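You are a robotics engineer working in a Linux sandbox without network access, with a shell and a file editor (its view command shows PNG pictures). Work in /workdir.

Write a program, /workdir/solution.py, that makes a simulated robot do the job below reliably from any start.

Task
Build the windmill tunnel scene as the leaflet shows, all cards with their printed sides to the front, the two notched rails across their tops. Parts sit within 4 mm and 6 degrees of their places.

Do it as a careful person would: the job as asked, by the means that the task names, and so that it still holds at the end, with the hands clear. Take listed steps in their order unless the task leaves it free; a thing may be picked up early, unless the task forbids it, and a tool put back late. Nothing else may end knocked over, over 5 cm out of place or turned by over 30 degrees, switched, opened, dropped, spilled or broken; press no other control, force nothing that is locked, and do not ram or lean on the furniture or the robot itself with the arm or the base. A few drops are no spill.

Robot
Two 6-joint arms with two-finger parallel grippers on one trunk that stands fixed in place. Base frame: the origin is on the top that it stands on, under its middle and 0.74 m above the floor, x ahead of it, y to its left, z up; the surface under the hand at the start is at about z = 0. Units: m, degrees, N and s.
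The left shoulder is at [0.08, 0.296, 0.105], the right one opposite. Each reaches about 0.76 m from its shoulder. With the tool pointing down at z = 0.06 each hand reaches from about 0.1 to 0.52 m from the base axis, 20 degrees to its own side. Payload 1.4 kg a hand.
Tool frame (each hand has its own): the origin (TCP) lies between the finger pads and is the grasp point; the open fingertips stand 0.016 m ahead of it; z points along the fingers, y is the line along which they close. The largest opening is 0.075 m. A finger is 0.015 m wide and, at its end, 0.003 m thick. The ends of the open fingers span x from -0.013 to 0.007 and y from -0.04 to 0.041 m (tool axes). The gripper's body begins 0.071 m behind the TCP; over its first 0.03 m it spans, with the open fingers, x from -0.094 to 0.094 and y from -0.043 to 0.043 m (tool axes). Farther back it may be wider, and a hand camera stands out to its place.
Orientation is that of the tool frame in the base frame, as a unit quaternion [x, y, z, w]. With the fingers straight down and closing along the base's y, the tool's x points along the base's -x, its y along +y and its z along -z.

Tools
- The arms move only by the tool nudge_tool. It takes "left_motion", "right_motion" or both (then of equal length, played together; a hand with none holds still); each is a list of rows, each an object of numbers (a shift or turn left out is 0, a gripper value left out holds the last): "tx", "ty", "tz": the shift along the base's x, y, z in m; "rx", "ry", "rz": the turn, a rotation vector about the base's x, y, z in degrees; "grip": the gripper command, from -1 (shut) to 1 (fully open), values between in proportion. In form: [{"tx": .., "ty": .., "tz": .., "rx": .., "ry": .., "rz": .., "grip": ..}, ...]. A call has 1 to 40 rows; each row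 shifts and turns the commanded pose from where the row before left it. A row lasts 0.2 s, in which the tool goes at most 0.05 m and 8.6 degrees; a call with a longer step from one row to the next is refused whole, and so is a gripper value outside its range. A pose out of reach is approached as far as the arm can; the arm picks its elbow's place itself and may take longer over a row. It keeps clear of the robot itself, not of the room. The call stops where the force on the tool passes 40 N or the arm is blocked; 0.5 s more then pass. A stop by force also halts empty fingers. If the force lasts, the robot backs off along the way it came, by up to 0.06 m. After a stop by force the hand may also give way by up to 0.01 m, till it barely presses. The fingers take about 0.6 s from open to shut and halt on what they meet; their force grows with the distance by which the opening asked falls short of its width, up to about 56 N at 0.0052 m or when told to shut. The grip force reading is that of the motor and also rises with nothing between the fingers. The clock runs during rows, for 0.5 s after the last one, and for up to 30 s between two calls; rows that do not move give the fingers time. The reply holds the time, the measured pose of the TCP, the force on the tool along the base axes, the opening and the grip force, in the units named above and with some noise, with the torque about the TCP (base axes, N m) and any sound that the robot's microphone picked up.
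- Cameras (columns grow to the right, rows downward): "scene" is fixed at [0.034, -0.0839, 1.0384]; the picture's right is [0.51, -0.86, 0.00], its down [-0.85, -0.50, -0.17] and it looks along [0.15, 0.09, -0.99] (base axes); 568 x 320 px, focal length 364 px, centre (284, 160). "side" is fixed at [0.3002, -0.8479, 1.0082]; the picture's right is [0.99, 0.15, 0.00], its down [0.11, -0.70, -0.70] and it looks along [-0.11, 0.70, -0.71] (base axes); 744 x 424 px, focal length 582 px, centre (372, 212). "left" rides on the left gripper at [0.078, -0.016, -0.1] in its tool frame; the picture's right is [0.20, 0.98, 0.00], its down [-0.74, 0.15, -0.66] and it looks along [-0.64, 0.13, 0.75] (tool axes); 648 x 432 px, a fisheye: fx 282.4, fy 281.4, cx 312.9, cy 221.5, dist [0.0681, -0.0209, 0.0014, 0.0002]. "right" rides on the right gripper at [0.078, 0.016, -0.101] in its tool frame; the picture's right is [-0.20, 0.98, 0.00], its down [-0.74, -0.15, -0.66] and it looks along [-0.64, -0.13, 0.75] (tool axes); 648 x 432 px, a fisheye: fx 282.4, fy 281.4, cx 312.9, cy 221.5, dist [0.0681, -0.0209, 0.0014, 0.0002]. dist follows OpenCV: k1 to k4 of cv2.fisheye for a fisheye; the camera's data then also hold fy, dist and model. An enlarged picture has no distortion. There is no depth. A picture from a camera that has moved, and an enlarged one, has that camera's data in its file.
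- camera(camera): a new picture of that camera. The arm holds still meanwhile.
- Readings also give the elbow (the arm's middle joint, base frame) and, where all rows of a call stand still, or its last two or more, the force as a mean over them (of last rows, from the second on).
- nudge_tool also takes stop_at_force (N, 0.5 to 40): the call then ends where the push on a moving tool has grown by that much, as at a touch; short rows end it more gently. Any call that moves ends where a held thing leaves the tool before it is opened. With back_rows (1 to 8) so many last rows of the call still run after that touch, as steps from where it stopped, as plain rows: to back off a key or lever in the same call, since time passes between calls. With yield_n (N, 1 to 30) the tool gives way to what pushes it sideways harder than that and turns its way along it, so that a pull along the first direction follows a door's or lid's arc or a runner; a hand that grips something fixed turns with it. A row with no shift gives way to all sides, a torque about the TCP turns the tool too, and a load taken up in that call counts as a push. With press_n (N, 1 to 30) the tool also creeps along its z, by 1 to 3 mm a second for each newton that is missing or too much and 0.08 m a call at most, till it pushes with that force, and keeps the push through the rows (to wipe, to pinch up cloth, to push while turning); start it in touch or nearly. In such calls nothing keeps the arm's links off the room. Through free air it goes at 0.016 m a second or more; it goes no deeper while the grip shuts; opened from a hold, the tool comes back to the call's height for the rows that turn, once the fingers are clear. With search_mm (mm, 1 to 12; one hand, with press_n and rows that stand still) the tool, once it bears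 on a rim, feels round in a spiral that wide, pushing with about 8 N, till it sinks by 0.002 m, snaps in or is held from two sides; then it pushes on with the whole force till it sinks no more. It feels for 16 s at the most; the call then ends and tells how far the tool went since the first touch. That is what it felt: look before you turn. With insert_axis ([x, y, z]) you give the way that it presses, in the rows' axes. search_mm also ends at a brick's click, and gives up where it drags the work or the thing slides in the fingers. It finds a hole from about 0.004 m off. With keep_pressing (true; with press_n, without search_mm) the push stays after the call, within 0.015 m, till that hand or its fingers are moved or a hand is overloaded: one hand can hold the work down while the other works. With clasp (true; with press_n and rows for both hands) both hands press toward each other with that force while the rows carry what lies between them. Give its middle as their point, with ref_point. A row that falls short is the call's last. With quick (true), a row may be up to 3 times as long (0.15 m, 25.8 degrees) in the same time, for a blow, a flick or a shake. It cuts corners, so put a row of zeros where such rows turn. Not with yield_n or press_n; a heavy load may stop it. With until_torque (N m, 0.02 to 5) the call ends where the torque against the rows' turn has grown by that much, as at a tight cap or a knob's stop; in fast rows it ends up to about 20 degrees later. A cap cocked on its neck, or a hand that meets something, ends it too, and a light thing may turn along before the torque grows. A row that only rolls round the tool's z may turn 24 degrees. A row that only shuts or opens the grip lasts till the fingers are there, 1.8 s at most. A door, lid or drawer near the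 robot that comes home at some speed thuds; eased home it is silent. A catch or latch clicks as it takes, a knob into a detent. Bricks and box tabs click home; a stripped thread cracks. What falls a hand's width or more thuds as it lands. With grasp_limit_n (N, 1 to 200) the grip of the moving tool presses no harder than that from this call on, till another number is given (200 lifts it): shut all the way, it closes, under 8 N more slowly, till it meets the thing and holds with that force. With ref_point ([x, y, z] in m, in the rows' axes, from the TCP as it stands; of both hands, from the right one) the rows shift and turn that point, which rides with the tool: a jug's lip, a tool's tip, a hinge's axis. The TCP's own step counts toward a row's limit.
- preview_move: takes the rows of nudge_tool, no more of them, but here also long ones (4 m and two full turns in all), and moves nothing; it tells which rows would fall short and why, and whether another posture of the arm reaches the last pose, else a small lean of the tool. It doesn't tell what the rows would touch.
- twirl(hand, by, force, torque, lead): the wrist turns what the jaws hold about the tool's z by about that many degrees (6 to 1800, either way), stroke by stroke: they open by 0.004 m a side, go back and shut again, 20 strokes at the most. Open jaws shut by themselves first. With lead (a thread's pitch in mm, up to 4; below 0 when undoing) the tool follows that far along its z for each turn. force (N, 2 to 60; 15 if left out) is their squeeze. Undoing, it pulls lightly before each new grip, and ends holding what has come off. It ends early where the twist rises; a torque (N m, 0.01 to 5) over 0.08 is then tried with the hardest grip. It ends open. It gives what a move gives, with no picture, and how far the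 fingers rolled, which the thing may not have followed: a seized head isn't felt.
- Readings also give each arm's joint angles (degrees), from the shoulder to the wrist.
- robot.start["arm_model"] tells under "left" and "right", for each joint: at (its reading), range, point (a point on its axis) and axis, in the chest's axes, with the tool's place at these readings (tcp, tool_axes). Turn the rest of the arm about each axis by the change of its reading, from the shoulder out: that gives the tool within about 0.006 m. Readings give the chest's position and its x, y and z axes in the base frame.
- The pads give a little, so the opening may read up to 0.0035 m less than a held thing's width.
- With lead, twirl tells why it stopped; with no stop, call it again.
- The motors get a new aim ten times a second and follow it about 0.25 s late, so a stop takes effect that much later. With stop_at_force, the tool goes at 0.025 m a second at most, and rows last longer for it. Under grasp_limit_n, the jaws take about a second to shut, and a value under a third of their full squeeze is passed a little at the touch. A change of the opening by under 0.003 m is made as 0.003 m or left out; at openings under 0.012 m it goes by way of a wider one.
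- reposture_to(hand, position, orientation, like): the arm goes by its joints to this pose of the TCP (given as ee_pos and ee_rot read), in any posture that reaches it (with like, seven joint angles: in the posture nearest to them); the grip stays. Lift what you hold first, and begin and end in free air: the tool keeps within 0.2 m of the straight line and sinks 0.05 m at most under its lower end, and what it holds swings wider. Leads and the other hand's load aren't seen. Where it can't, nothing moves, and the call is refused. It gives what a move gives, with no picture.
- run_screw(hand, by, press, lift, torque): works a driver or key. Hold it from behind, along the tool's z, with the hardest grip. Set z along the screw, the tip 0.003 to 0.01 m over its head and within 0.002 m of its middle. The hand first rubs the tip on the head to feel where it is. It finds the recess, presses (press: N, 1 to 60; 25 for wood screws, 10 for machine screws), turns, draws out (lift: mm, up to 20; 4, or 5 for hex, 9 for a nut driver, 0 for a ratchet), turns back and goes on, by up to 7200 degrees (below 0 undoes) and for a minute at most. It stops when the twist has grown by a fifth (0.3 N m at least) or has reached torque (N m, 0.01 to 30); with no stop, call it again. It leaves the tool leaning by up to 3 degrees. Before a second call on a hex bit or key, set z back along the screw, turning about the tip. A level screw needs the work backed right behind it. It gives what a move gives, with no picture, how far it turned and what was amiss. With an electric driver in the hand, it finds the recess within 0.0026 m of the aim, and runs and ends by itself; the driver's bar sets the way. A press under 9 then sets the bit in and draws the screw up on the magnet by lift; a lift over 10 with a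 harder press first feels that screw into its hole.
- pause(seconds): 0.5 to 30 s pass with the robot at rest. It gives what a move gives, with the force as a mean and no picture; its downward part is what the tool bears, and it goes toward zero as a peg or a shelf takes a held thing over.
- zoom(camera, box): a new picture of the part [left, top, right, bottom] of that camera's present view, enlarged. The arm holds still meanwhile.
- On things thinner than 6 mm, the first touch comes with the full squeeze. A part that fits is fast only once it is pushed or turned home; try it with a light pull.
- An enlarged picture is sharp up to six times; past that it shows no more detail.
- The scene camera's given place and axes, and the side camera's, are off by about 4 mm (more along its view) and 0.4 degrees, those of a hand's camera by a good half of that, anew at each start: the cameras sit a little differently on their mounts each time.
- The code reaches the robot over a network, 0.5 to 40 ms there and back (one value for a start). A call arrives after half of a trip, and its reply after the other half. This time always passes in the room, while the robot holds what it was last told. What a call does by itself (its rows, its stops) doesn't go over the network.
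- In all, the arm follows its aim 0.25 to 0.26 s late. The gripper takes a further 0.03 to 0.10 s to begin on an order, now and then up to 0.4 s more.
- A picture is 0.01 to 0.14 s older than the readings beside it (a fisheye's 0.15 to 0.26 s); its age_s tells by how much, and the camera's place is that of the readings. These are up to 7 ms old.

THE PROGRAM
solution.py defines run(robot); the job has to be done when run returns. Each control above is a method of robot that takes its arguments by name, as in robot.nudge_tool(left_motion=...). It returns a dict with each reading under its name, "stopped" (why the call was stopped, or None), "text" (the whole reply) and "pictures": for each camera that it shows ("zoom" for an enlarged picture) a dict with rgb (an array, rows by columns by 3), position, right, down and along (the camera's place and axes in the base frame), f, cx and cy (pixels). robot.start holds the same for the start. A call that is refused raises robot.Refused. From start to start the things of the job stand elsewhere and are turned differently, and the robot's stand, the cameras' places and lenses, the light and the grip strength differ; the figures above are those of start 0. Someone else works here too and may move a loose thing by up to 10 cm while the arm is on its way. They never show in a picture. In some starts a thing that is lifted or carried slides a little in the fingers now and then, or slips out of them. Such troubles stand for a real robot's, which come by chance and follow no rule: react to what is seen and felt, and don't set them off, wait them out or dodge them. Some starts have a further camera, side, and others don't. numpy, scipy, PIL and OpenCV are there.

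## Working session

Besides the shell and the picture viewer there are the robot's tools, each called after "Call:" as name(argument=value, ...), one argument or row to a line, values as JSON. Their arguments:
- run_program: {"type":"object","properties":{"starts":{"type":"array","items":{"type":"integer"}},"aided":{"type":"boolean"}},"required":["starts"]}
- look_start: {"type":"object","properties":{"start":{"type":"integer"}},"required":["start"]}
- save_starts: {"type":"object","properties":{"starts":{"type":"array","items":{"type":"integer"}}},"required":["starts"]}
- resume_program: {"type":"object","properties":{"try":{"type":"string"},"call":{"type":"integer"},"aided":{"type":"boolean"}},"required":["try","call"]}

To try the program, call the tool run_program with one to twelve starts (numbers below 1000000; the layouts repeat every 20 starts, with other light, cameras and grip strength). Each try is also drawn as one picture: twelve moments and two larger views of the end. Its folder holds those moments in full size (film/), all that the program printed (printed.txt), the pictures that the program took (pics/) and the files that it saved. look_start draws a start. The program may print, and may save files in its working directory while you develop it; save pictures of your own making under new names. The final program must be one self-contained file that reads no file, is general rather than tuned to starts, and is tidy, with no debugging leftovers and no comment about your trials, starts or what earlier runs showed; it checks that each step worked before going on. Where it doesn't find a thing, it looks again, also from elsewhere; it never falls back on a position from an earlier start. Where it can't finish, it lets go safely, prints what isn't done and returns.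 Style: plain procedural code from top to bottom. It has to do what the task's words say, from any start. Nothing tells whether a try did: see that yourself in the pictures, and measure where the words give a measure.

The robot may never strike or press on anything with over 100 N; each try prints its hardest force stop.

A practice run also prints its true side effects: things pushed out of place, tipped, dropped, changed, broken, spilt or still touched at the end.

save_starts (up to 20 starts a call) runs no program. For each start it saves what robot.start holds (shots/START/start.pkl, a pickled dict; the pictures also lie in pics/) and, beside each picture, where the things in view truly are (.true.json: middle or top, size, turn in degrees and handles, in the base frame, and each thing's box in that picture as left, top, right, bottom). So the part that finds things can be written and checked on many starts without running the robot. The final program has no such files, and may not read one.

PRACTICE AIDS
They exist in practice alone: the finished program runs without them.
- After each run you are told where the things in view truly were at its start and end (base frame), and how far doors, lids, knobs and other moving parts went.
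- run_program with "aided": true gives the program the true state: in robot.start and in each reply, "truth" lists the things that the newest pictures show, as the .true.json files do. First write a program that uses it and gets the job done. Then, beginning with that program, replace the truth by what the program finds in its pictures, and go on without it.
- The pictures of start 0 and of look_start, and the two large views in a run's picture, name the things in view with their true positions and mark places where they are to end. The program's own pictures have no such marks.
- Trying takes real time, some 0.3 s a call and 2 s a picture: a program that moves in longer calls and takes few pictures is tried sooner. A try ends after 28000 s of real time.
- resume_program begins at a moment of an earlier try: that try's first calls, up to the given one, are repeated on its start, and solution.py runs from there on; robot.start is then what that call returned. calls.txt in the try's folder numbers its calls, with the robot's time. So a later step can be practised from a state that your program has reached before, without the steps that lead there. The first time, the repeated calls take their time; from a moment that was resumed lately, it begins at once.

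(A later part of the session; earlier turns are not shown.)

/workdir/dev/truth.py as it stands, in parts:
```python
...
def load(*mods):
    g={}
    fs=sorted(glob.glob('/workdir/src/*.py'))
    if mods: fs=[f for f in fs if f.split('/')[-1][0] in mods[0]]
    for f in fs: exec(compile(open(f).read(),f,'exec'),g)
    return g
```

```bash
cd /workdir && cat src/g_look.py && cat src/j_run.py && cat runs/028_start127/printed.txt
```

```text
# ---------------------------------------------------------------- looking with a hand camera

def corners_of(item):
    return moved(item["T"], box_corners(item["shape"]["low"], item["shape"]["high"]))


def foot_of(item):
    """The two ends of the part's underside, in its own frame."""
    along = np.argmax(item["shape"]["high"][:2])
    return np.outer([-1, 1], np.eye(3)[along] * item["shape"]["high"][along])


def riders_of(cell, holder):
    return [t for t in cell["things"].values() if t["on"] == holder["name"]]


def group_of(cell, holder):
    return [holder] + riders_of(cell, holder)


def holding(cell, item):
    return next((arm for arm in cell["arms"].values() if arm["held"] is item), None)


def nearest_arms(cell, item):
    return sorted(cell["arms"].values(), key=lambda arm: np.linalg.norm(item["T"][:3, 3] - arm["point"][0]))


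def screens(cell, arm, but):
    """The solids that may hide something from the arm's camera."""
    names, pieces = [t["name"] for t in but], body_of(arm)[:-4] + body_of(other_arm(cell, arm))
    return ([solid(T, corners, 1.5 * MM) for T, corners in pieces]
            + [solid_of(t, 1 * MM) for t in cell["things"].values() if t["name"] not in names])


# How a part can move in its seat: shifts in mm and turns in degrees, along and about its own axes.
PLAY = dict(card=(0.2, 0.6, 0.1, 0.05, 0.8, 0.1), title=(0.3, 1, 0.1, 0.05, 2.5, 0.3),
            rail=(1.5, 1, 1, 0.4, 0.4, 0.4), light=(1.5, 1.5, 1, 0.4, 0.4, 0), racked=(0.4, 1, 0.1, 0.05, 2, 0.2))


def play_of(item, index):
    pivot, spread = item.get("play") or (np.eye(4), PLAY[item["kind"] if item["on"] == "base" else "racked"])
    return freedom(item["T"] @ pivot, np.array(spread[:3]) * MM, np.array(spread[3:]) * DEG, [index])


def upright(group):
    """A thing, and the things after it that stand in it, as they would stand if all were level and well seated."""
    D = level(group[0]["T"]) @ inv(group[0]["T"])
    return [dict(t, T=D @ (group[0]["T"] @ t["rest"] if t["on"] and "play" not in t else t["T"])) for t in group]


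def fit_upright(view, group, solids, starts=5):
    """Fits the group to the view: first as a whole, then each part by the play that it has in its seat."""
    items, doubt = upright(group), group[0]["doubt"]
    spin = 0.0 if group[0]["kind"] == "light" else doubt / 0.12
    freedoms = [play_of(t, i) for i, t in enumerate(items) if i] + [
        freedom(items[0]["T"], (doubt, doubt, 2 * MM), (0.5 * DEG, 0.5 * DEG, spin), range(len(items)))]
    found = fit(view, items, freedoms, solids, starts)
    if len(items) > 1 and starts > 1:
        z = found["z"].reshape(-1, 6)
        for i in range(1, len(items)):
            others = [solid_of(dict(t, T=T)) for j, (t, T) in enumerate(zip(items, found["poses"])) if j != i]
            alone = dict(items[i], T=found["moves"][-1] @ items[i]["T"])
            tries = 6 if "play" in alone else 3
            z[i - 1] = fit(view, [alone], [play_of(alone, 0)], solids + others, tries, z[i - 1])["z"]
        found = fit(view, items, freedoms, solids, 0, z.ravel())
    return dict(found, quality=found["match"] @ found["seen"] / (found["seen"].sum() + 2))


def match_group(cell, arm, view, group):
    """The group's fit in a hand camera's view; None if it is poor, or if it is better a few slots farther on."""
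    solids = screens(cell, arm, group)
    found = fit_upright(view, group, solids)
    debug_fit(view, found, group[0]["name"], found["quality"])
    note("  quality %.2f" % found["quality"], group[0]["name"])
    slots = group[0]["shape"].get("card slots")
    if 0.5 < found["quality"] < 0.72 and slots is not None:
        for n in (-3, -2, -1, 1, 2, 3):
            beside = dict(group[0], T=found["poses"][0] @ shift(n * (slots[1] - slots[0])))
            rival = fit_upright(view, [beside] + [t for t in group if t["on"]], solids, 1)
            if rival["quality"] > found["quality"] + 0.05:
                note("  ALIAS", n)
                return None
    if group[0]["kind"] == "base" and any(a["held"] and a["held"]["kind"] == "rail" for a in cell["arms"].values()):
        # A rail has to meet the cards' tops, so the base counts as standing right under them.
        found["poses"][0] @= shift(np.mean([moved(inv(found["poses"][0]) @ T, CARD_H * Z)[0] - t["rest"][0, 3]
                                            for t, T in zip(group, found["poses"]) if t["kind"] == "card"]))
    return found if found["quality"] > 0.5 else None


def adopt(group, found, doubt):
    for item, T, match in zip(group, found["poses"], found["match"]):
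        item.update(T=T, match=match, doubt=doubt)


def look_at(cell, arm, item, holder):
    """Takes a picture of the part and its holder, and renews the poses of the holder and of all that stands in it."""
    view = hand_picture(cell, arm, np.vstack([corners_of(t) for t in (item, holder) if t]))
    if holder:
        group = group_of(cell, holder)
        found = match_group(cell, arm, view, group)
        holder["missed"] = 0 if found else holder["missed"] + 1
        if not found:
            raise Missing("the %s isn't where it was" % holder["name"])
        adopt(group, found, 2.5 * MM)
    return view


def slid_to(old, new):
    """A held part's new pose in the hand, changed from the old one only by what it can slide between the pads."""
    pads = shift(z=TIP / 2)
    D = inv(pads) @ new @ inv(old) @ pads
    return pads @ screw(np.r_[D[:3, 3] * (1, 0, 1), rotvec(D) * (0, 1, 0)]) @ inv(pads) @ old


def fit_held(cell, arm, view, watched):
    """Measures how the held part sits in the fingers, with the hand's own camera.

    This camera sees a card almost edge on, so the card counts as having slid only where that is plain."""
    item, tool = arm["held"], tool_of(arm)
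    solids = screens(cell, arm, [item])

    def fitted(slide, starts):
        free = freedom(tool @ shift(z=TIP / 2), (slide, 0.8 * MM, slide), (0.3 * DEG, slide / 0.13, 0.3 * DEG), [0])
        return fit(view, [dict(item, T=tool @ arm["as_taken"])], [free], solids, starts)

    found = fitted((1.5 if item["kind"] == "light" else 0.3) * MM, 3)
    if found["match"][0] < 0.7 and (near := fitted(1.2 * MM, 4))["match"][0] > found["match"][0] + 0.1:
        found = near
    if not watched and found["match"][0] < 0.65 and (slid := fitted(5 * MM, 8))["match"][0] > found["match"][0] + 0.15:
        note("  slid %.2f -> %.2f" % (found["match"][0], slid["match"][0]))
        found, arm["as_taken"] = slid, inv(tool) @ slid["poses"][0]
    debug_fit(view, found, "held " + item["name"], found["match"][0])
    if found["match"][0] > 0.45:
        item["T"], arm["in_hand"] = found["poses"][0], inv(tool) @ found["poses"][0]


def postures_facing(cell, arm, target, near, far, tilt):
    """Safe postures in which the arm's camera has the target in the clear part of its view."""
    rng, n = np.random.default_rng(0), 6000
    T = (turn(Z, rng.uniform(0, 2 * np.pi, n)) @ turn(Y, np.pi + rng.uniform(-1, 0.8, n) * tilt)
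         @ turn(X, rng.uniform(-0.75, 0.75, n) * tilt))
    ahead = arm["eye"][:3, 3] + rng.uniform(near, far, (n, 1)) * unit(np.array([-0.33, 0, 1]))
    T[:, :3, 3] = target - np.einsum("nij,nj->ni", T[:, :3, :3], ahead)
    q = joints_for(arm, T)
    q = q[slack(arm, q, 41 * DEG) > 4 * DEG][:400]
    return q[clearance(cell, arm, q, arm["opening"]) > 0.035] if len(q) else q


def go_watch(cell, watcher, item, near=0.24, far=0.42):
    """Takes a free arm to where its camera sees as much as it can of the part's face. Gives whether it went."""
    points = moved(item["T"], lattice(item["shape"]["low"], item["shape"]["high"], 0.035))
    q = postures_facing(cell, watcher, points.mean(axis=0), near, far, 65 * DEG)
    if not len(q):
        return False
    eyes, solids = (tool_at(watcher, q) @ watcher["eye"])[:, :3, 3], screens(cell, watcher, [item])[7:]
    facing = abs(unit(eyes - points.mean(axis=0)) @ item["T"][:3, np.argmin(item["shape"]["high"])])
    seen = np.array([1 - hidden(eye, points, solids).mean() for eye in eyes])
    score = seen * (0.3 + np.minimum(facing, 0.75)) - 0.04 * np.linalg.norm(q - RAISED, axis=1)
    for i in np.argsort(-score)[:12]:
        note("  watch seen %.2f facing %.2f" % (seen[i], facing[i]), q[i] / DEG)
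        with suppress(Blocked):
            travel(cell, watcher, q[i], gaps=WIDE)
            return True
    return False


def watch(cell, watcher, item, holder, plays):
    """The part's pose as the free arm's camera sees it beside the holder, or None where it isn't plain.

    The plays, from narrow to wide, are how far the part may be from where it is believed to be."""
    view = hand_picture(cell, watcher, np.vstack([corners_of(holder), corners_of(item)]))
    group = [dict(holder, doubt=4 * MM)] + [t for t in riders_of(cell, holder) if t is not item]
    T, needed = None, 0.6 if item["kind"] in ("title", "rail") else 0.48
    for play in plays:
        found = match_group(cell, watcher, view, group + [dict(item, play=play)])
        if found and found["match"][-1] > needed and found["seen"][-1] > 6:
            T, needed = holder["T"] @ inv(found["poses"][0]) @ found["poses"][-1], found["match"][-1] + 0.1
        if needed > 0.8:
            break
    return T


def watch_held(cell, arm, holder):
    """Renews the held part's place between the pads from what the other arm's camera sees. Gives whether it could."""
    item, pads = arm["held"], inv(arm["in_hand"]) @ shift(z=TIP / 2)
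    T = watch(cell, other_arm(cell, arm), item, holder,
              [(pads, (slide, 0.5, slide, 0.25, 0.7 * slide, 0.25)) for slide in (1.5, 7)])
    if T is not None:
        note("  watched", ((moved(inv(item["T"]) @ T, foot_of(item)) - foot_of(item)) / MM).round(1).tolist())
        trust = np.clip(miss_at(T, item["T"], foot_of(item)) / (3 * MM), 1 if item["kind"] == "rail" else 0.5, 1)
        arm["in_hand"] = arm["as_taken"] = slid_to(arm["in_hand"], inv(tool_of(arm)) @ between(item["T"], T, trust))
        item["T"] = tool_of(arm) @ arm["in_hand"]
    return T is not None


# ---------------------------------------------------------------- the job

STEPS = ["light"] + ORDER + ["rail 1", "rail 2", "title"]           # in the leaflet's order


def bring(cell, name):
    """Takes the part to its place, by way of stations where it has to, and checks it there."""
    item = cell["things"][name]
    for _ in range(4):
        park(cell)
        if item["kind"] in ("card", "title") and not item["on"] and not holding(cell, item):
            raise Missing("the %s card has fallen" % name)
        arm, grasp, seat, last = next_move(cell, item, places_of(cell, name))
        try:
            if not arm["held"]:
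                take(cell, arm, item, grasp)
            watcher = set_down(cell, arm, seat)
        except Trouble as trouble:
            if not isinstance(trouble, Missing):
                item["failures"].append((arm["side"], grasp, bool(arm["held"])))
            raise
        if last:
            if watcher:
                with suppress(Blocked):
                    travel(cell, arm, PARKED)
            item["place"] = seat[1]
            return check_seat(cell, item, watcher or arm)
    raise Trouble("no route for the %s" % name)


def persist(cell, step, *arguments):
    """Repeats a step till it has worked. After each setback it looks at the whole table anew."""
    for attempt in range(7):
        try:
            if attempt and step is not survey:
                survey(cell)
            return step(cell, *arguments)
        except (Trouble, cell["robot"].Refused) as trouble:
            print("Setback:", trouble)
            note("SETBACK", trouble)
    raise Trouble("too many setbacks")


def steps_left(cell):
    return [name for name in STEPS if not cell["things"].get(name, {}).get("home")]


def build(cell):
    """Does the steps in their order. A rail that a later step has shifted is set anew."""
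    for _ in range(len(STEPS) + 4):
        for name in steps_left(cell)[:1]:
            persist(cell, bring, name)
            for rail in [cell["things"][other] for other in ("rail 1", "rail 2") if other != name]:
                if rail["home"]:
                    with suppress(Trouble):
                        check_seat(cell, rail)
                    note("  RECHECK", rail["name"], rail["home"])


def raise_arms(cell):
    """Nothing is known of the table yet, so the hands go straight up before they swing out."""
    for arm in cell["arms"].values():
        T = tool_of(arm)
        up = [leaning(arm, shift(z=s) @ T, moved(T, TIP * Z) + s * Z) for s in (0.02, 0.04, 0.06)]
        play(cell, arm, [q for q in up if q is not None] + [np.r_[arm["read"][0], RAISED[1:]], PARKED])


def let_go(cell):
    """Puts down what a hand still holds, in a free slot or on a free spot of the table."""
    for arm in cell["arms"].values():
        if item := arm["held"]:
            item["failures"] = []
            set_down(cell, arm, next_move(cell, item, stations(cell, item))[2])


def run(robot):
    cell = make_cell(robot)
    try:
        raise_arms(cell)
        persist(cell, survey)
        persist(cell, calibrate)
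        cell["things"].update(loose_parts())
        persist(cell, survey)
        persist(cell, name_cards)
        build(cell)
    except (Trouble, robot.Refused) as trouble:
        print("Stopped:", trouble)
        note("TROUBLE", trouble)
    for step in (let_go, park):
        with suppress(Trouble):
            persist(cell, step)
    surveyed(cell)
    print("Not in place: " + ", ".join(steps_left(cell)) if steps_left(cell) else "The scene is built.")
Setback: the rail 2 isn't where it was
Setback: the rail 2 isn't where it was
Setback: the rail 2 isn't where it was
Setback: the rail 2 isn't where it was
Setback: the rail 2 isn't where it was
The scene is built.
```

```bash
cd /workdir && ls runs/028_start127/pics | sed -n '1,400p' | tr '\n' ' ' | tail -c 2500; echo; cat dev/mont.py; cd runs/028_start127/pics && python3 /workdir/dev/mont.py 3 0.6 921_zoom.png 923_zoom.png 935_zoom.png 961_zoom.png 988_zoom.png 977_zoom.png; ls /workdir/dev/m.png dev/m.png
```

```text
on 251_zoom.png 275_zoom.json 275_zoom.png 289_zoom.json 289_zoom.png 311_zoom.json 311_zoom.png 312_zoom.json 312_zoom.png 317_zoom.json 317_zoom.png 341_zoom.json 341_zoom.png 343_zoom.json 343_zoom.png 355_zoom.json 355_zoom.png 377_zoom.json 377_zoom.png 378_zoom.json 378_zoom.png 383_zoom.json 383_zoom.png 397_zoom.json 397_zoom.png 398_zoom.json 398_zoom.png 409_zoom.json 409_zoom.png 431_zoom.json 431_zoom.png 444_zoom.json 444_zoom.png 469_zoom.json 469_zoom.png 470_zoom.json 470_zoom.png 475_zoom.json 475_zoom.png 487_zoom.json 487_zoom.png 488_zoom.json 488_zoom.png 490_zoom.json 490_zoom.png 498_zoom.json 498_zoom.png 523_zoom.json 523_zoom.png 525_zoom.json 525_zoom.png 537_zoom.json 537_zoom.png 558_zoom.json 558_zoom.png 559_zoom.json 559_zoom.png 566_zoom.json 566_zoom.png 589_zoom.json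 589_zoom.png 591_zoom.json 591_zoom.png 603_zoom.json 603_zoom.png 622_zoom.json 622_zoom.png 623_zoom.json 623_zoom.png 630_zoom.json 630_zoom.png 633_zoom.json 633_zoom.png 641_zoom.json 641_zoom.png 664_zoom.json 664_zoom.png 678_zoom.json 678_zoom.png 698_zoom.json 698_zoom.png 699_zoom.json 699_zoom.png 703_zoom.json 703_zoom.png 727_zoom.json 727_zoom.png 740_zoom.json 740_zoom.png 764_zoom.json 764_zoom.png 765_zoom.json 765_zoom.png 770_zoom.json 770_zoom.png 772_zoom.json 772_zoom.png 793_zoom.json 793_zoom.png 796_zoom.json 796_zoom.png 807_zoom.json 807_zoom.png 827_zoom.json 827_zoom.png 828_zoom.json 828_zoom.png 835_zoom.json 835_zoom.png 861_zoom.json 861_zoom.png 863_zoom.json 863_zoom.png 874_zoom.json 874_zoom.png 876_zoom.json 876_zoom.png 894_zoom.json 894_zoom.png 895_zoom.json 895_zoom.png 900_zoom.json 900_zoom.png 915_zoom.json 915_zoom.png 921_zoom.json 921_zoom.png 923_zoom.json 923_zoom.png 935_zoom.json 935_zoom.png 937_zoom.json 937_zoom.png 938_zoom.json 938_zoom.png 939_zoom.json 939_zoom.png 940_zoom.json 940_zoom.png 941_zoom.json 941_zoom.png 942_zoom.json 942_zoom.png 944_zoom.json 944_zoom.png 947_zoom.json 947_zoom.png 950_zoom.json 950_zoom.png 961_zoom.json 961_zoom.png 964_zoom.json 964_zoom.png 965_zoom.json 965_zoom.png 966_zoom.json 966_zoom.png 967_zoom.json 967_zoom.png 968_zoom.json 968_zoom.png 969_zoom.json 969_zoom.png 971_zoom.json 971_zoom.png 974_zoom.json 974_zoom.png 977_zoom.json 977_zoom.png 988_zoom.json 988_zoom.png 990_zoom.json 990_zoom.png 991_zoom.json 991_zoom.png 992_zoom.json 992_zoom.png 993_zoom.json 993_zoom.png 994_zoom.json 994_zoom.png 995_zoom.json 995_zoom.png 998_zoom.json 998_zoom.png 
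import sys,cv2,numpy as np
def mont(files,out='/workdir/dev/m.png',cols=2,scale=1.0):
    I=[cv2.imread(f) if isinstance(f,str) else f for f in files]
    H=max(i.shape[0] for i in I);W=max(i.shape[1] for i in I)
    I=[cv2.copyMakeBorder(i,0,H-i.shape[0],0,W-i.shape[1],0) for i in I]
    while len(I)%cols: I.append(I[0]*0)
    M=np.vstack([np.hstack(I[i:i+cols]) for i in range(0,len(I),cols)])
    if scale!=1: M=cv2.resize(M,None,fx=scale,fy=scale,interpolation=cv2.INTER_AREA)
    cv2.imwrite(out,M)
if __name__=='__main__':
    mont(sys.argv[3:],cols=int(sys.argv[1]),scale=float(sys.argv[2]))
/workdir/dev/m.pngls: cannot access 'dev/m.png': No such file or directory
```

```bash
cd /workdir && cat src/g_survey.py
```

```text
# ---------------------------------------------------------------- surveying the table

TABLE = np.array([[0.02, -0.30], [0.58, 0.46]])         # the stretch of table in which the kit is looked for
RIM = 140                                               # pixels that a plan has round this stretch


def plan_view(view, height):
    """The picture as it would look from straight above if all lay at this height: 1 mm a pixel, x to the right."""
    columns, rows = np.int32(np.round(np.ptp(TABLE, axis=0) / MM)) + 2 * RIM
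    line = np.c_[TABLE[0, 0] + (np.arange(columns) - RIM) * MM, np.tile((TABLE[0, 1] - RIM * MM, height), (columns, 1))]
    uv = np.array([np.float32(project(view, line + row * MM * Y)) for row in range(rows)])
    return dict(tone=sample(view["tone"], uv), maps={})


def tint_marks(plan, item):
    """Points on the thing's top, and a picture, 0 to 1, of where the plan looks like that top."""
    shape = item["shape"]
    if item["kind"] != "rail":
        return shape["probes"], likeness(plan, shape["colour"]) if shape["colour"] else None
    # A rail has nearly the table's colour, but shows as a narrow strip that is a little lighter and redder.
    strip = cv2.morphologyEx(plan["tone"][..., 0] + 2 * plan["tone"][..., 1], cv2.MORPH_TOPHAT, np.ones((17, 17)))
    ridge = np.linspace((-0.063, 0, RAIL_H), (0.063, 0, RAIL_H), 64)
    return ridge, np.minimum(strip / 0.12, 1) * likeness(plan, "wood")


def scan(view, group, count, possible):
    """The most promising distinct, possible poses for a group on the table, judged by its upper edges and colours."""
    marks, height = [], None
    for item in upright([dict(group[0], T=np.eye(4))] + group[1:]):
        rows, top = item["shape"]["pieces"], item["shape"]["high"][2]
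        if height != (height := round(item["T"][2, 3] + top, 2)):
            plan = plan_view(view, height)
            edges = np.float32(edge_maps(plan, 4)[:, ::2, ::2])
        rows = rows[(rows[:, 2] > top - 1.5 * MM) & (abs(rows[:, 5]) < 0.1 * MM)]
        marks += [(p, edges, d) for p, d in zip(moved(item["T"], rows[:, :3]), rows[:, 3:6] @ item["T"][:3, :3].T)]
        points, tint = tint_marks(plan, item)
        if len(points):
            tint = cv2.blur(tint, (3, 3))[None, ::2, ::2] * 0.5
            marks += [(p, tint, X) for p in moved(item["T"], points)]
    rim, peaks = RIM // 2, []
    rows, columns = np.array(edges.shape[1:]) - 2 * rim
    for yaw in np.arange(0, dict(light=1, rail=180).get(group[0]["kind"], 360), 3) * DEG:
        score, R = np.zeros((rows, columns), np.float32), turn(Z, yaw)[:2, :3]
        for point, maps, direction in marks:
            (i, j), (dx, dy) = rim + np.int32(np.round(R @ point / (2 * MM))), R @ direction
            score += maps[round(np.arctan2(dx, -dy) * 8 / np.pi) % len(maps), j:j + rows, i:i + columns]
        j, i = np.nonzero(score == cv2.dilate(score, np.ones((7, 7))))
        peaks += [(score[j[k], i[k]], on_table(*TABLE[0] + 2 * MM * np.array([i[k], j[k]]), yaw))
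                  for k in np.argsort(-score[j, i])[:3 * count]]
    poses, ends = [], foot_of(group[0])
    for _, T in sorted(peaks, key=lambda peak: -peak[0]):
        if len(poses) < count and all(miss_at(T, other, ends) > 12 * MM for other in poses) and possible(T):
            poses.append(T)
    return poses


def is_free(cell, item, others):
    """Whether the thing could stand there, clear of the others, of the room and of the arms' feet."""
    middle = (item["shape"]["low"] + item["shape"]["high"]) / 2
    inner = moved(item["T"], middle + (lattice(item["shape"]["low"], item["shape"]["high"], 0.01) - middle) * 0.6)
    boxes = [box_of(t) for t in others] + list(cell["room"].values())
    boxes += [(shift(*arm["point"][0]), np.array([-0.03, -0.04, -0.1]), np.array([0.03, 0.04, 0]))
              for arm in cell["arms"].values()]
    return all(box_distance(*box, inner).min() > 0 for box in boxes)


def is_known(item):
    return bool(item["T"][2, 3] > -0.1)


def is_rail_at(cell, rail, T):
    """Whether a hand camera, from the side, sees the rail standing at about this pose."""
    rail.update(T=T, doubt=5 * MM, missed=1)
    for arm in nearest_arms(cell, rail):
        if not arm["held"] and go_watch(cell, arm, rail, 0.2, 0.3):
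            with suppress(Missing):
                look_at(cell, arm, rail, rail)
            park(cell)
            break
    return not rail["missed"]


def locate(cell, view, group, others, arms):
    """Looks for a group anywhere in the view, in which the other things and the arms' solids may hide some of it.

    Renews the group's poses, and gives whether it was found."""
    holder, solids = group[0], arms + [solid_of(t, 1 * MM) for t in others]
    possible = lambda T: is_free(cell, dict(holder, T=T), others)

    def fitted(T, starts):
        there = [dict(holder, T=T, doubt=2.5 * MM)] + group[1:]
        return fit_upright(cropped(view, np.vstack([corners_of(t) for t in upright(there)])), there, solids, starts)

    poses = [holder["T"]] * is_known(holder) + scan(view, group, 16 if holder["kind"] == "rail" else 8, possible)
    fits = [f for f in (fitted(T, 1) for T in poses) if f["seen"].sum() > 15 and possible(f["poses"][0])]
    note("  locate", holder["name"], sorted(("%.2f" % f["quality"] for f in fits), reverse=True)[:4])
    if not fits:
        return False
    if holder["kind"] == "rail":                                    # from above, many a straight edge looks like one
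        fits = sorted((f for f in fits if f["quality"] > 0.48), key=lambda f: (0.4 - f["quality"]) * f["seen"].sum())
        return any(is_rail_at(cell, holder, level(f["poses"][0])) for f in fits[:3])
    unmoved = lambda f: miss_at(f["poses"][0], holder["T"], foot_of(holder)) < 10 * MM
    found = fitted(max(fits, key=lambda f: f["quality"] + 0.05 * unmoved(f))["poses"][0], 5)
    debug_fit(view, found, holder["name"], found["quality"])
    if found["quality"] > 0.58:
        adopt(group, found, 5 * MM)
    return found["quality"] > 0.58


def find_leaflet(cell, view, things, solids):
    """The leaflet, greyer than the table, leans behind the kit. The arms keep in front of a wall on its foot."""
    x, y = np.meshgrid(np.arange(0.3, 0.6, 2 * MM), np.arange(-0.1, 0.3, 2 * MM), indexing="ij")
    points = np.stack([x, y, 0 * x], axis=-1)
    tone = sample(view["tone"], project(view, points))
    bare = shown(view, points.reshape(-1, 3), solids + [solid_of(t, 8 * MM) for t in things]).reshape(x.shape)
    paper = bare & (tone - np.median(tone[:50][bare[:50]], axis=0) < (0.15, -0.01, -0.08)).all(axis=-1)
    rows, far = x[paper.sum(axis=1) * 2 * MM > 0.1, 0], max(corners_of(t)[:, 0].max() for t in things)
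    foot = max(far, rows[0] if len(rows) else far + 0.02)
    note("  leaflet", foot, far)
    cell["room"]["leaflet"] = (shift(foot) @ turn(Y, 30 * DEG), np.array([0, -1, 0]), np.array([0.2, 1, 0.35]))


def search(cell, group, others):
    """Looks for a group with the hand cameras, at one stretch of the table after the other."""
    spots = [(0.2, 0.28, 0), (0.4, 0.28, 0), (0.33, 0.1, 0), (0.18, 0.08, 0), (0.18, -0.12, 0), (0.38, -0.12, 0)]
    for spot in sorted(np.array(spots), key=lambda spot: np.linalg.norm(spot - group[0]["T"][:3, 3])):
        options = [(arm, q) for arm in cell["arms"].values() if not arm["held"]
                   for q in postures_facing(cell, arm, spot, 0.3, 0.4, 40 * DEG)]
        for arm, q in sorted(options, key=lambda option: abs(option[1] - RAISED).max())[:1]:
            with suppress(Blocked):
                travel(cell, arm, q, 0, WIDE)
                view = hand_picture(cell, arm, spot + box_corners((-0.17, -0.17, 0), (0.17, 0.17, 0)))
                park(cell)
                if locate(cell, view, group, others, []):
                    return
    group[0]["missed"] += 1
    raise Missing("the %s can't be found" % group[0]["name"])


def survey(cell):
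    """Finds all that stands on the table: with the scene camera or, where that fails or has misled, from close by."""
    park(cell)
    view = scene_picture(cell, box_corners((*TABLE[0], 0), (*TABLE[1], 0.1)))
    arms = [solid(T, corners) for arm in cell["arms"].values() for T, corners in body_of(arm)]
    groups = [group_of(cell, t) for t in cell["things"].values()
              if not t["on"] and not holding(cell, t) and t["kind"] not in ("card", "title")]
    sure = [is_known(group[0]) and not group[0]["missed"] for group in groups]
    for i, group in enumerate(groups):
        others = [t for j, other in enumerate(groups) if j != i and sure[j] for t in other]
        if sure[i] and group[0]["kind"] != "rail":
            locate(cell, view, group, others, arms)
        elif not sure[i] and (group[0]["missed"] % 3 == 2 or not locate(cell, view, group, others, arms)):
            search(cell, group, others)
        sure[i] = True
    find_leaflet(cell, view, sum(groups, []), arms)
    surveyed(cell)


def view_rack(cell, group):
    """Looks at a full rack from one side. Gives the pose under its middle card, the view, and what may hide it."""
    card = group[-2]
    for arm in nearest_arms(cell, card):
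        if go_watch(cell, arm, card):
            middle = level(card["T"])
            ground = moved(middle, box_corners((-0.09, -0.075, 0), (0.09, 0.075, 0)))
            view = hand_picture(cell, arm, np.vstack([corners_of(t) for t in group[-3:]] + [ground]))
            solids = screens(cell, arm, group)
            park(cell)
            return middle, view, solids
    raise Blocked("no view of the %s" % group[0]["name"])


def read_cards(group, view):
    """Notes the colours of a rack's cards, and turns all that stands in it round if its print faces the other way."""
    side, printed = np.sign(moved(inv(group[-2]["T"]), view["T"][:3, 3])[0]), 0.0
    for card in group[-3:]:
        lines = [project(view, moved(card["T"], np.linspace(p - 0.034 * Y, p + 0.034 * Y, 30)))[None]
                 for p in (CARD_H * Z, side * CARD_T / 2 * X + (CARD_H - 8 * MM) * Z)]
        edge, face = [[np.median(sample(likeness(view, colour), uv)) for colour in ORDER] for uv in lines]
        card["tints"] = np.add(edge, face)
        note("  tints", (np.array(edge) * 10).round(), (np.array(face) * 10).round())
        printed += max(face[:-1]) - 0.6 * max(edge[:-1])            # cream is too like the plain backs to tell
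    flip = turn(Z, np.pi * (side * printed > 0))
    for item in group[1:]:
        item.update(T=item["T"] @ flip, rest=item["rest"] @ flip)


def name_cards(cell):
    """Tells from close by which rack is the long one with the title card, and by their colours which card is which."""
    things = cell["things"]
    groups = [group_of(cell, things[name]) for name in ("rack 2", "rack 1")]
    sights = [view_rack(cell, group) for group in groups]

    def fitted(group, middle, view, solids, yaws):
        poses = [middle @ turn(Z, yaw) @ shift(-group[-2]["rest"][0, 3]) for yaw in yaws]
        fits = (fit_upright(view, [dict(group[0], T=T)] + group[1:], solids) for T in poses)
        return dict(max(fits, key=evidence), view=view)

    evidence = lambda found: (found["match"] - 0.45) @ found["seen"]
    options = [[fitted(groups[0], *a, (0, np.pi)), fitted(groups[1], *b, (0,))] for a, b in (sights, sights[::-1])]
    note("  racks", [["%.0f %.2f" % (evidence(f), f["quality"]) for f in o] for o in options])
    for group, found in zip(groups, max(options, key=lambda option: sum(map(evidence, option)))):
        debug_fit(found["view"], found, group[0]["name"], found["quality"])
        adopt(group, found, 2.5 * MM)
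        group[0]["missed"] = 0 if found["quality"] > 0.65 else group[0]["missed"] + 1
        read_cards(group, found["view"])
    if any(group[0]["missed"] for group in groups):
        raise Missing("a rack isn't where it was")
    cards = groups[0][-3:] + groups[1][-3:]
    colours = linear_sum_assignment([card["tints"] for card in cards], maximize=True)[1]
    if any(card["tints"][i] < 0.5 for card, i in zip(cards, colours) if ORDER[i] != "cream"):
        raise Trouble("the cards' colours aren't plain")
    for card, i in zip(cards, colours):
        card.update(name=ORDER[i], shape=card_shape(ORDER[i]))
    cell["things"] = {t["name"]: t for t in things.values()}
```

View /workdir/dev/m.png

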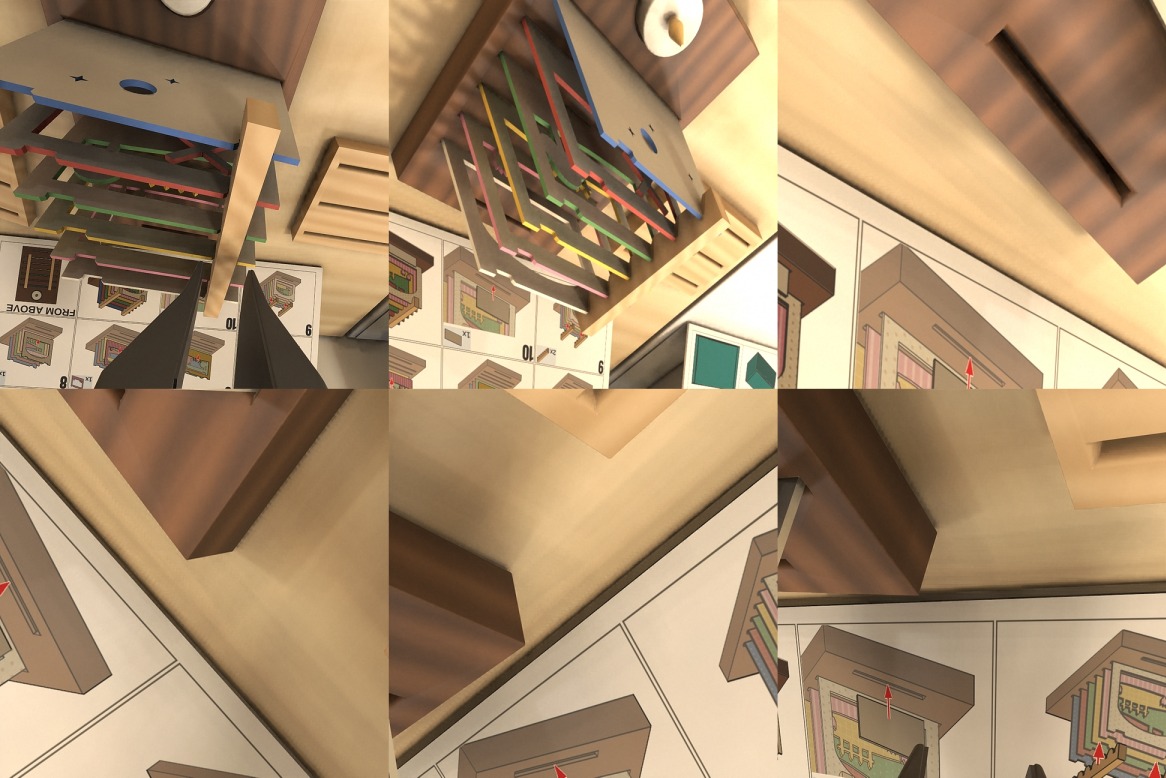

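```bash
cd /workdir/runs/028_start127/pics && ls *.png | sort -n | awk -F_ '$1+0>=930 && $1+0<=1130' | tr '\n' ' '; echo; ls *.png | sort -n | head -70 | tr '\n' ' '; python3 - <<'E'
import json,glob,numpy as np
fs=sorted(glob.glob('*.json'),key=lambda f:int(f.split('_')[0]))
for f in fs:
    n=int(f.split('_')[0])
    if n<140 or 930<=n<=1130:
        d=json.load(open(f))
        p=np.array(d['position']);a=np.array(d['along'])
        hit=p-a*p[2]/a[2]
        print(f,p.round(3),hit.round(3)[:2],round(d['f']))
E
```

```text
935_zoom.png 937_zoom.png 938_zoom.png 939_zoom.png 940_zoom.png 941_zoom.png 942_zoom.png 944_zoom.png 947_zoom.png 950_zoom.png 961_zoom.png 964_zoom.png 965_zoom.png 966_zoom.png 967_zoom.png 968_zoom.png 969_zoom.png 971_zoom.png 974_zoom.png 977_zoom.png 988_zoom.png 990_zoom.png 991_zoom.png 992_zoom.png 993_zoom.png 994_zoom.png 995_zoom.png 998_zoom.png 1001_zoom.png 1012_zoom.png 1014_zoom.png 1015_zoom.png 1016_zoom.png 1017_zoom.png 1018_zoom.png 1019_zoom.png 1021_zoom.png 1024_zoom.png 1036_zoom.png 1038_zoom.png 1039_zoom.png 1040_zoom.png 1041_zoom.png 1042_zoom.png 1043_zoom.png 1045_zoom.png 1048_zoom.png 1051_zoom.png 1054_zoom.png 1057_zoom.png 1069_zoom.png 1071_zoom.png 1088_zoom.png 1089_zoom.png 1100_zoom.png 1117_zoom.png 1123_zoom.png 1125_zoom.png 1129_zoom.png 
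000_left.png 000_right.png 000_scene.png 000_side.png 004_zoom.png 005_zoom.png 006_zoom.png 007_zoom.png 008_zoom.png 010_zoom.png 013_zoom.png 015_zoom.png 018_zoom.png 021_zoom.png 023_zoom.png 026_zoom.png 031_zoom.png 034_zoom.png 036_zoom.png 039_zoom.png 041_zoom.png 044_zoom.png 047_zoom.png 048_zoom.png 049_zoom.png 050_zoom.png 051_zoom.png 052_zoom.png 055_zoom.png 059_zoom.png 062_zoom.png 066_zoom.png 071_zoom.png 075_zoom.png 079_zoom.png 083_zoom.png 086_zoom.png 099_zoom.png 117_zoom.png 121_zoom.png 144_zoom.png 145_zoom.png 157_zoom.png 180_zoom.png 181_zoom.png 186_zoom.png 210_zoom.png 212_zoom.png 224_zoom.png 243_zoom.png 244_zoom.png 251_zoom.png 275_zoom.png 289_zoom.png 311_zoom.png 312_zoom.png 317_zoom.png 341_zoom.png 343_zoom.png 355_zoom.png 377_zoom.png 378_zoom.png 383_zoom.png 397_zoom.png 398_zoom.png 409_zoom.png 431_zoom.png 444_zoom.png 469_zoom.png 470_zoom.png 000_left.json [0.228 0.28  0.224] [0.415 0.319] 282
000_scene.json [-0.049 -0.038  0.98 ] [0.256 0.013] 368
000_side.json [-0.412 -0.82   0.772] [0.474 0.348] 582
000_right.json [ 0.32  -0.283  0.228] [ 0.508 -0.32 ] 282
004_zoom.json [-0.049 -0.038  0.98 ] [0.256 0.013] 1105
005_zoom.json [-0.049 -0.038  0.98 ] [0.256 0.013] 1105
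006_zoom.json [-0.049 -0.038  0.98 ] [0.256 0.013] 1105
007_zoom.json [-0.049 -0.038  0.98 ] [0.256 0.013] 1105
008_zoom.json [-0.049 -0.038  0.98 ] [0.256 0.013] 1105
010_zoom.json [-0.049 -0.038  0.98 ] [0.256 0.013] 1105
013_zoom.json [0.2   0.102 0.223] [ 0.522 -0.086] 436
015_zoom.json [0.342 0.169 0.228] [ 0.215 -0.064] 456
018_zoom.json [0.379 0.231 0.18 ] [ 0.378 -0.28 ] 323
021_zoom.json [0.232 0.101 0.238] [0.352 0.149] 457
023_zoom.json [0.334 0.047 0.283] [0.332 0.167] 445
026_zoom.json [ 0.142 -0.01   0.177] [0.505 0.249] 424
031_zoom.json [ 0.198 -0.089  0.221] [0.606 0.265] 441
034_zoom.json [ 0.323 -0.048  0.254] [0.218 0.103] 524
036_zoom.json [ 0.442 -0.111  0.18 ] [0.078 0.441] 407
039_zoom.json [0.231 0.003 0.239] [ 0.36  -0.056] 460
041_zoom.json [0.364 0.011 0.265] [ 0.323 -0.063] 408
044_zoom.json [0.156 0.141 0.172] [ 0.592 -0.244] 448
047_zoom.json [-0.049 -0.038  0.98 ] [0.256 0.013] 1105
048_zoom.json [-0.049 -0.038  0.98 ] [0.256 0.013] 1105
049_zoom.json [-0.049 -0.038  0.98 ] [0.256 0.013] 1105
050_zoom.json [-0.049 -0.038  0.98 ] [0.256 0.013] 1105
051_zoom.json [-0.049 -0.038  0.98 ] [0.256 0.013] 1105
052_zoom.json [-0.049 -0.038  0.98 ] [0.256 0.013] 1105
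055_zoom.json [0.104 0.181 0.127] [0.629 0.205] 908
059_zoom.json [0.18  0.381 0.146] [-0.143  0.593] 953
062_zoom.json [-0.103  0.4    0.165] [0.053 0.595] 788
066_zoom.json [0.195 0.451 0.153] [-0.202  0.47 ] 826
071_zoom.json [ 0.292 -0.067  0.184] [0.325 0.934] 388
075_zoom.json [0.216 0.277 0.274] [0.646 0.377] 307
079_zoom.json [0.252 0.11  0.179] [0.87  0.053] 1030
083_zoom.json [ 0.259 -0.182  0.366] [ 0.349 -0.333] 890
086_zoom.json [0.286 0.253 0.299] [0.49  0.381] 616
099_zoom.json [0.072 0.145 0.168] [0.209 0.068] 1429
117_zoom.json [0.292 0.119 0.163] [0.196 0.003] 374
121_zoom.json [0.295 0.116 0.153] [0.202 0.006] 362
935_zoom.json [ 0.387 -0.133  0.176] [0.661 0.251] 1396
937_zoom.json [-0.049 -0.038  0.98 ] [0.256 0.013] 1105
938_zoom.json [-0.049 -0.038  0.98 ] [0.256 0.013] 1105
939_zoom.json [-0.049 -0.038  0.98 ] [0.256 0.013] 1105
940_zoom.json [-0.049 -0.038  0.98 ] [0.256 0.013] 1105
941_zoom.json [-0.049 -0.038  0.98 ] [0.256 0.013] 1105
942_zoom.json [-0.049 -0.038  0.98 ] [0.256 0.013] 1105
944_zoom.json [0.377 0.175 0.266] [0.518 0.146] 1372
947_zoom.json [0.354 0.101 0.301] [0.544 0.17 ] 1376
950_zoom.json [0.316 0.225 0.115] [ 1.69  -0.549] 918
961_zoom.json [0.323 0.217 0.232] [0.57  0.193] 1429
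964_zoom.json [-0.049 -0.038  0.98 ] [0.256 0.013] 1105
965_zoom.json [-0.049 -0.038  0.98 ] [0.256 0.013] 1105
966_zoom.json [-0.049 -0.038  0.98 ] [0.256 0.013] 1105
967_zoom.json [-0.049 -0.038  0.98 ] [0.256 0.013] 1105
968_zoom.json [-0.049 -0.038  0.98 ] [0.256 0.013] 1105
969_zoom.json [-0.049 -0.038  0.98 ] [0.256 0.013] 1105
971_zoom.json [0.354 0.097 0.301] [0.543 0.165] 1388
974_zoom.json [0.373 0.089 0.292] [ 0.427 -0.135] 1182
977_zoom.json [0.316 0.225 0.115] [ 1.727 -0.561] 923
988_zoom.json [0.29  0.268 0.153] [ 1.465 -0.888] 1416
990_zoom.json [-0.049 -0.038  0.98 ] [0.256 0.013] 1105
991_zoom.json [-0.049 -0.038  0.98 ] [0.256 0.013] 1105
992_zoom.json [-0.049 -0.038  0.98 ] [0.256 0.013] 1105
993_zoom.json [-0.049 -0.038  0.98 ] [0.256 0.013] 1105
994_zoom.json [-0.049 -0.038  0.98 ] [0.256 0.013] 1105
995_zoom.json [-0.049 -0.038  0.98 ] [0.256 0.013] 1105
998_zoom.json [0.354 0.104 0.301] [0.547 0.174] 1384
1001_zoom.json [0.315 0.224 0.116] [ 1.631 -0.52 ] 921
1012_zoom.json [0.323 0.216 0.232] [0.57  0.192] 1428
1014_zoom.json [-0.049 -0.038  0.98 ] [0.256 0.013] 1105
1015_zoom.json [-0.049 -0.038  0.98 ] [0.256 0.013] 1105
1016_zoom.json [-0.049 -0.038  0.98 ] [0.256 0.013] 1105
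1017_zoom.json [-0.049 -0.038  0.98 ] [0.256 0.013] 1105
1018_zoom.json [-0.049 -0.038  0.98 ] [0.256 0.013] 1105
1019_zoom.json [-0.049 -0.038  0.98 ] [0.256 0.013] 1105
1021_zoom.json [0.373 0.089 0.292] [ 0.426 -0.134] 1185
1024_zoom.json [0.315 0.225 0.117] [ 1.675 -0.541] 926
1036_zoom.json [0.322 0.218 0.232] [0.571 0.194] 1430
1038_zoom.json [-0.049 -0.038  0.98 ] [0.256 0.013] 1105
1039_zoom.json [-0.049 -0.038  0.98 ] [0.256 0.013] 1105
1040_zoom.json [-0.049 -0.038  0.98 ] [0.256 0.013] 1105
1041_zoom.json [-0.049 -0.038  0.98 ] [0.256 0.013] 1105
1042_zoom.json [-0.049 -0.038  0.98 ] [0.256 0.013] 1105
1043_zoom.json [-0.049 -0.038  0.98 ] [0.256 0.013] 1105
1045_zoom.json [0.377 0.174 0.267] [0.519 0.144] 1364
1048_zoom.json [0.354 0.098 0.3  ] [0.544 0.169] 1372
1051_zoom.json [0.373 0.089 0.292] [ 0.426 -0.135] 1182
1054_zoom.json [0.158 0.196 0.275] [0.553 0.129] 314
1057_zoom.json [0.035 0.151 0.162] [0.403 0.259] 938
1069_zoom.json [0.043 0.197 0.203] [0.391 0.238] 959
1071_zoom.json [0.19  0.336 0.154] [0.192 0.096] 723
1088_zoom.json [ 0.223 -0.006  0.258] [0.608 0.008] 466
1089_zoom.json [ 0.149 -0.22   0.297] [2.323 1.613] 734
1100_zoom.json [ 0.226 -0.008  0.242] [0.597 0.006] 464
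1117_zoom.json [ 0.149 -0.22   0.297] [2.304 1.604] 742
1123_zoom.json [ 0.228 -0.008  0.238] [0.598 0.005] 462
1125_zoom.json [ 0.149 -0.22   0.296] [2.3   1.602] 745
1129_zoom.json [0.303 0.328 0.307] [ 0.506 -1.021] 755
```

```bash
cd /workdir/runs/028_start127/pics && python3 /workdir/dev/mont.py 4 0.5 055_zoom.png 059_zoom.png 062_zoom.png 066_zoom.png 079_zoom.png 083_zoom.png 086_zoom.png 944_zoom.png 947_zoom.png 950_zoom.png 1054_zoom.png 1057_zoom.png; cp /workdir/dev/m.png /workdir/dev/m1.png;  python3 /workdir/dev/mont.py 3 0.9 047_zoom.png 048_zoom.png 049_zoom.png 050_zoom.png 051_zoom.png 052_zoom.png
```

```text
(no output)
```

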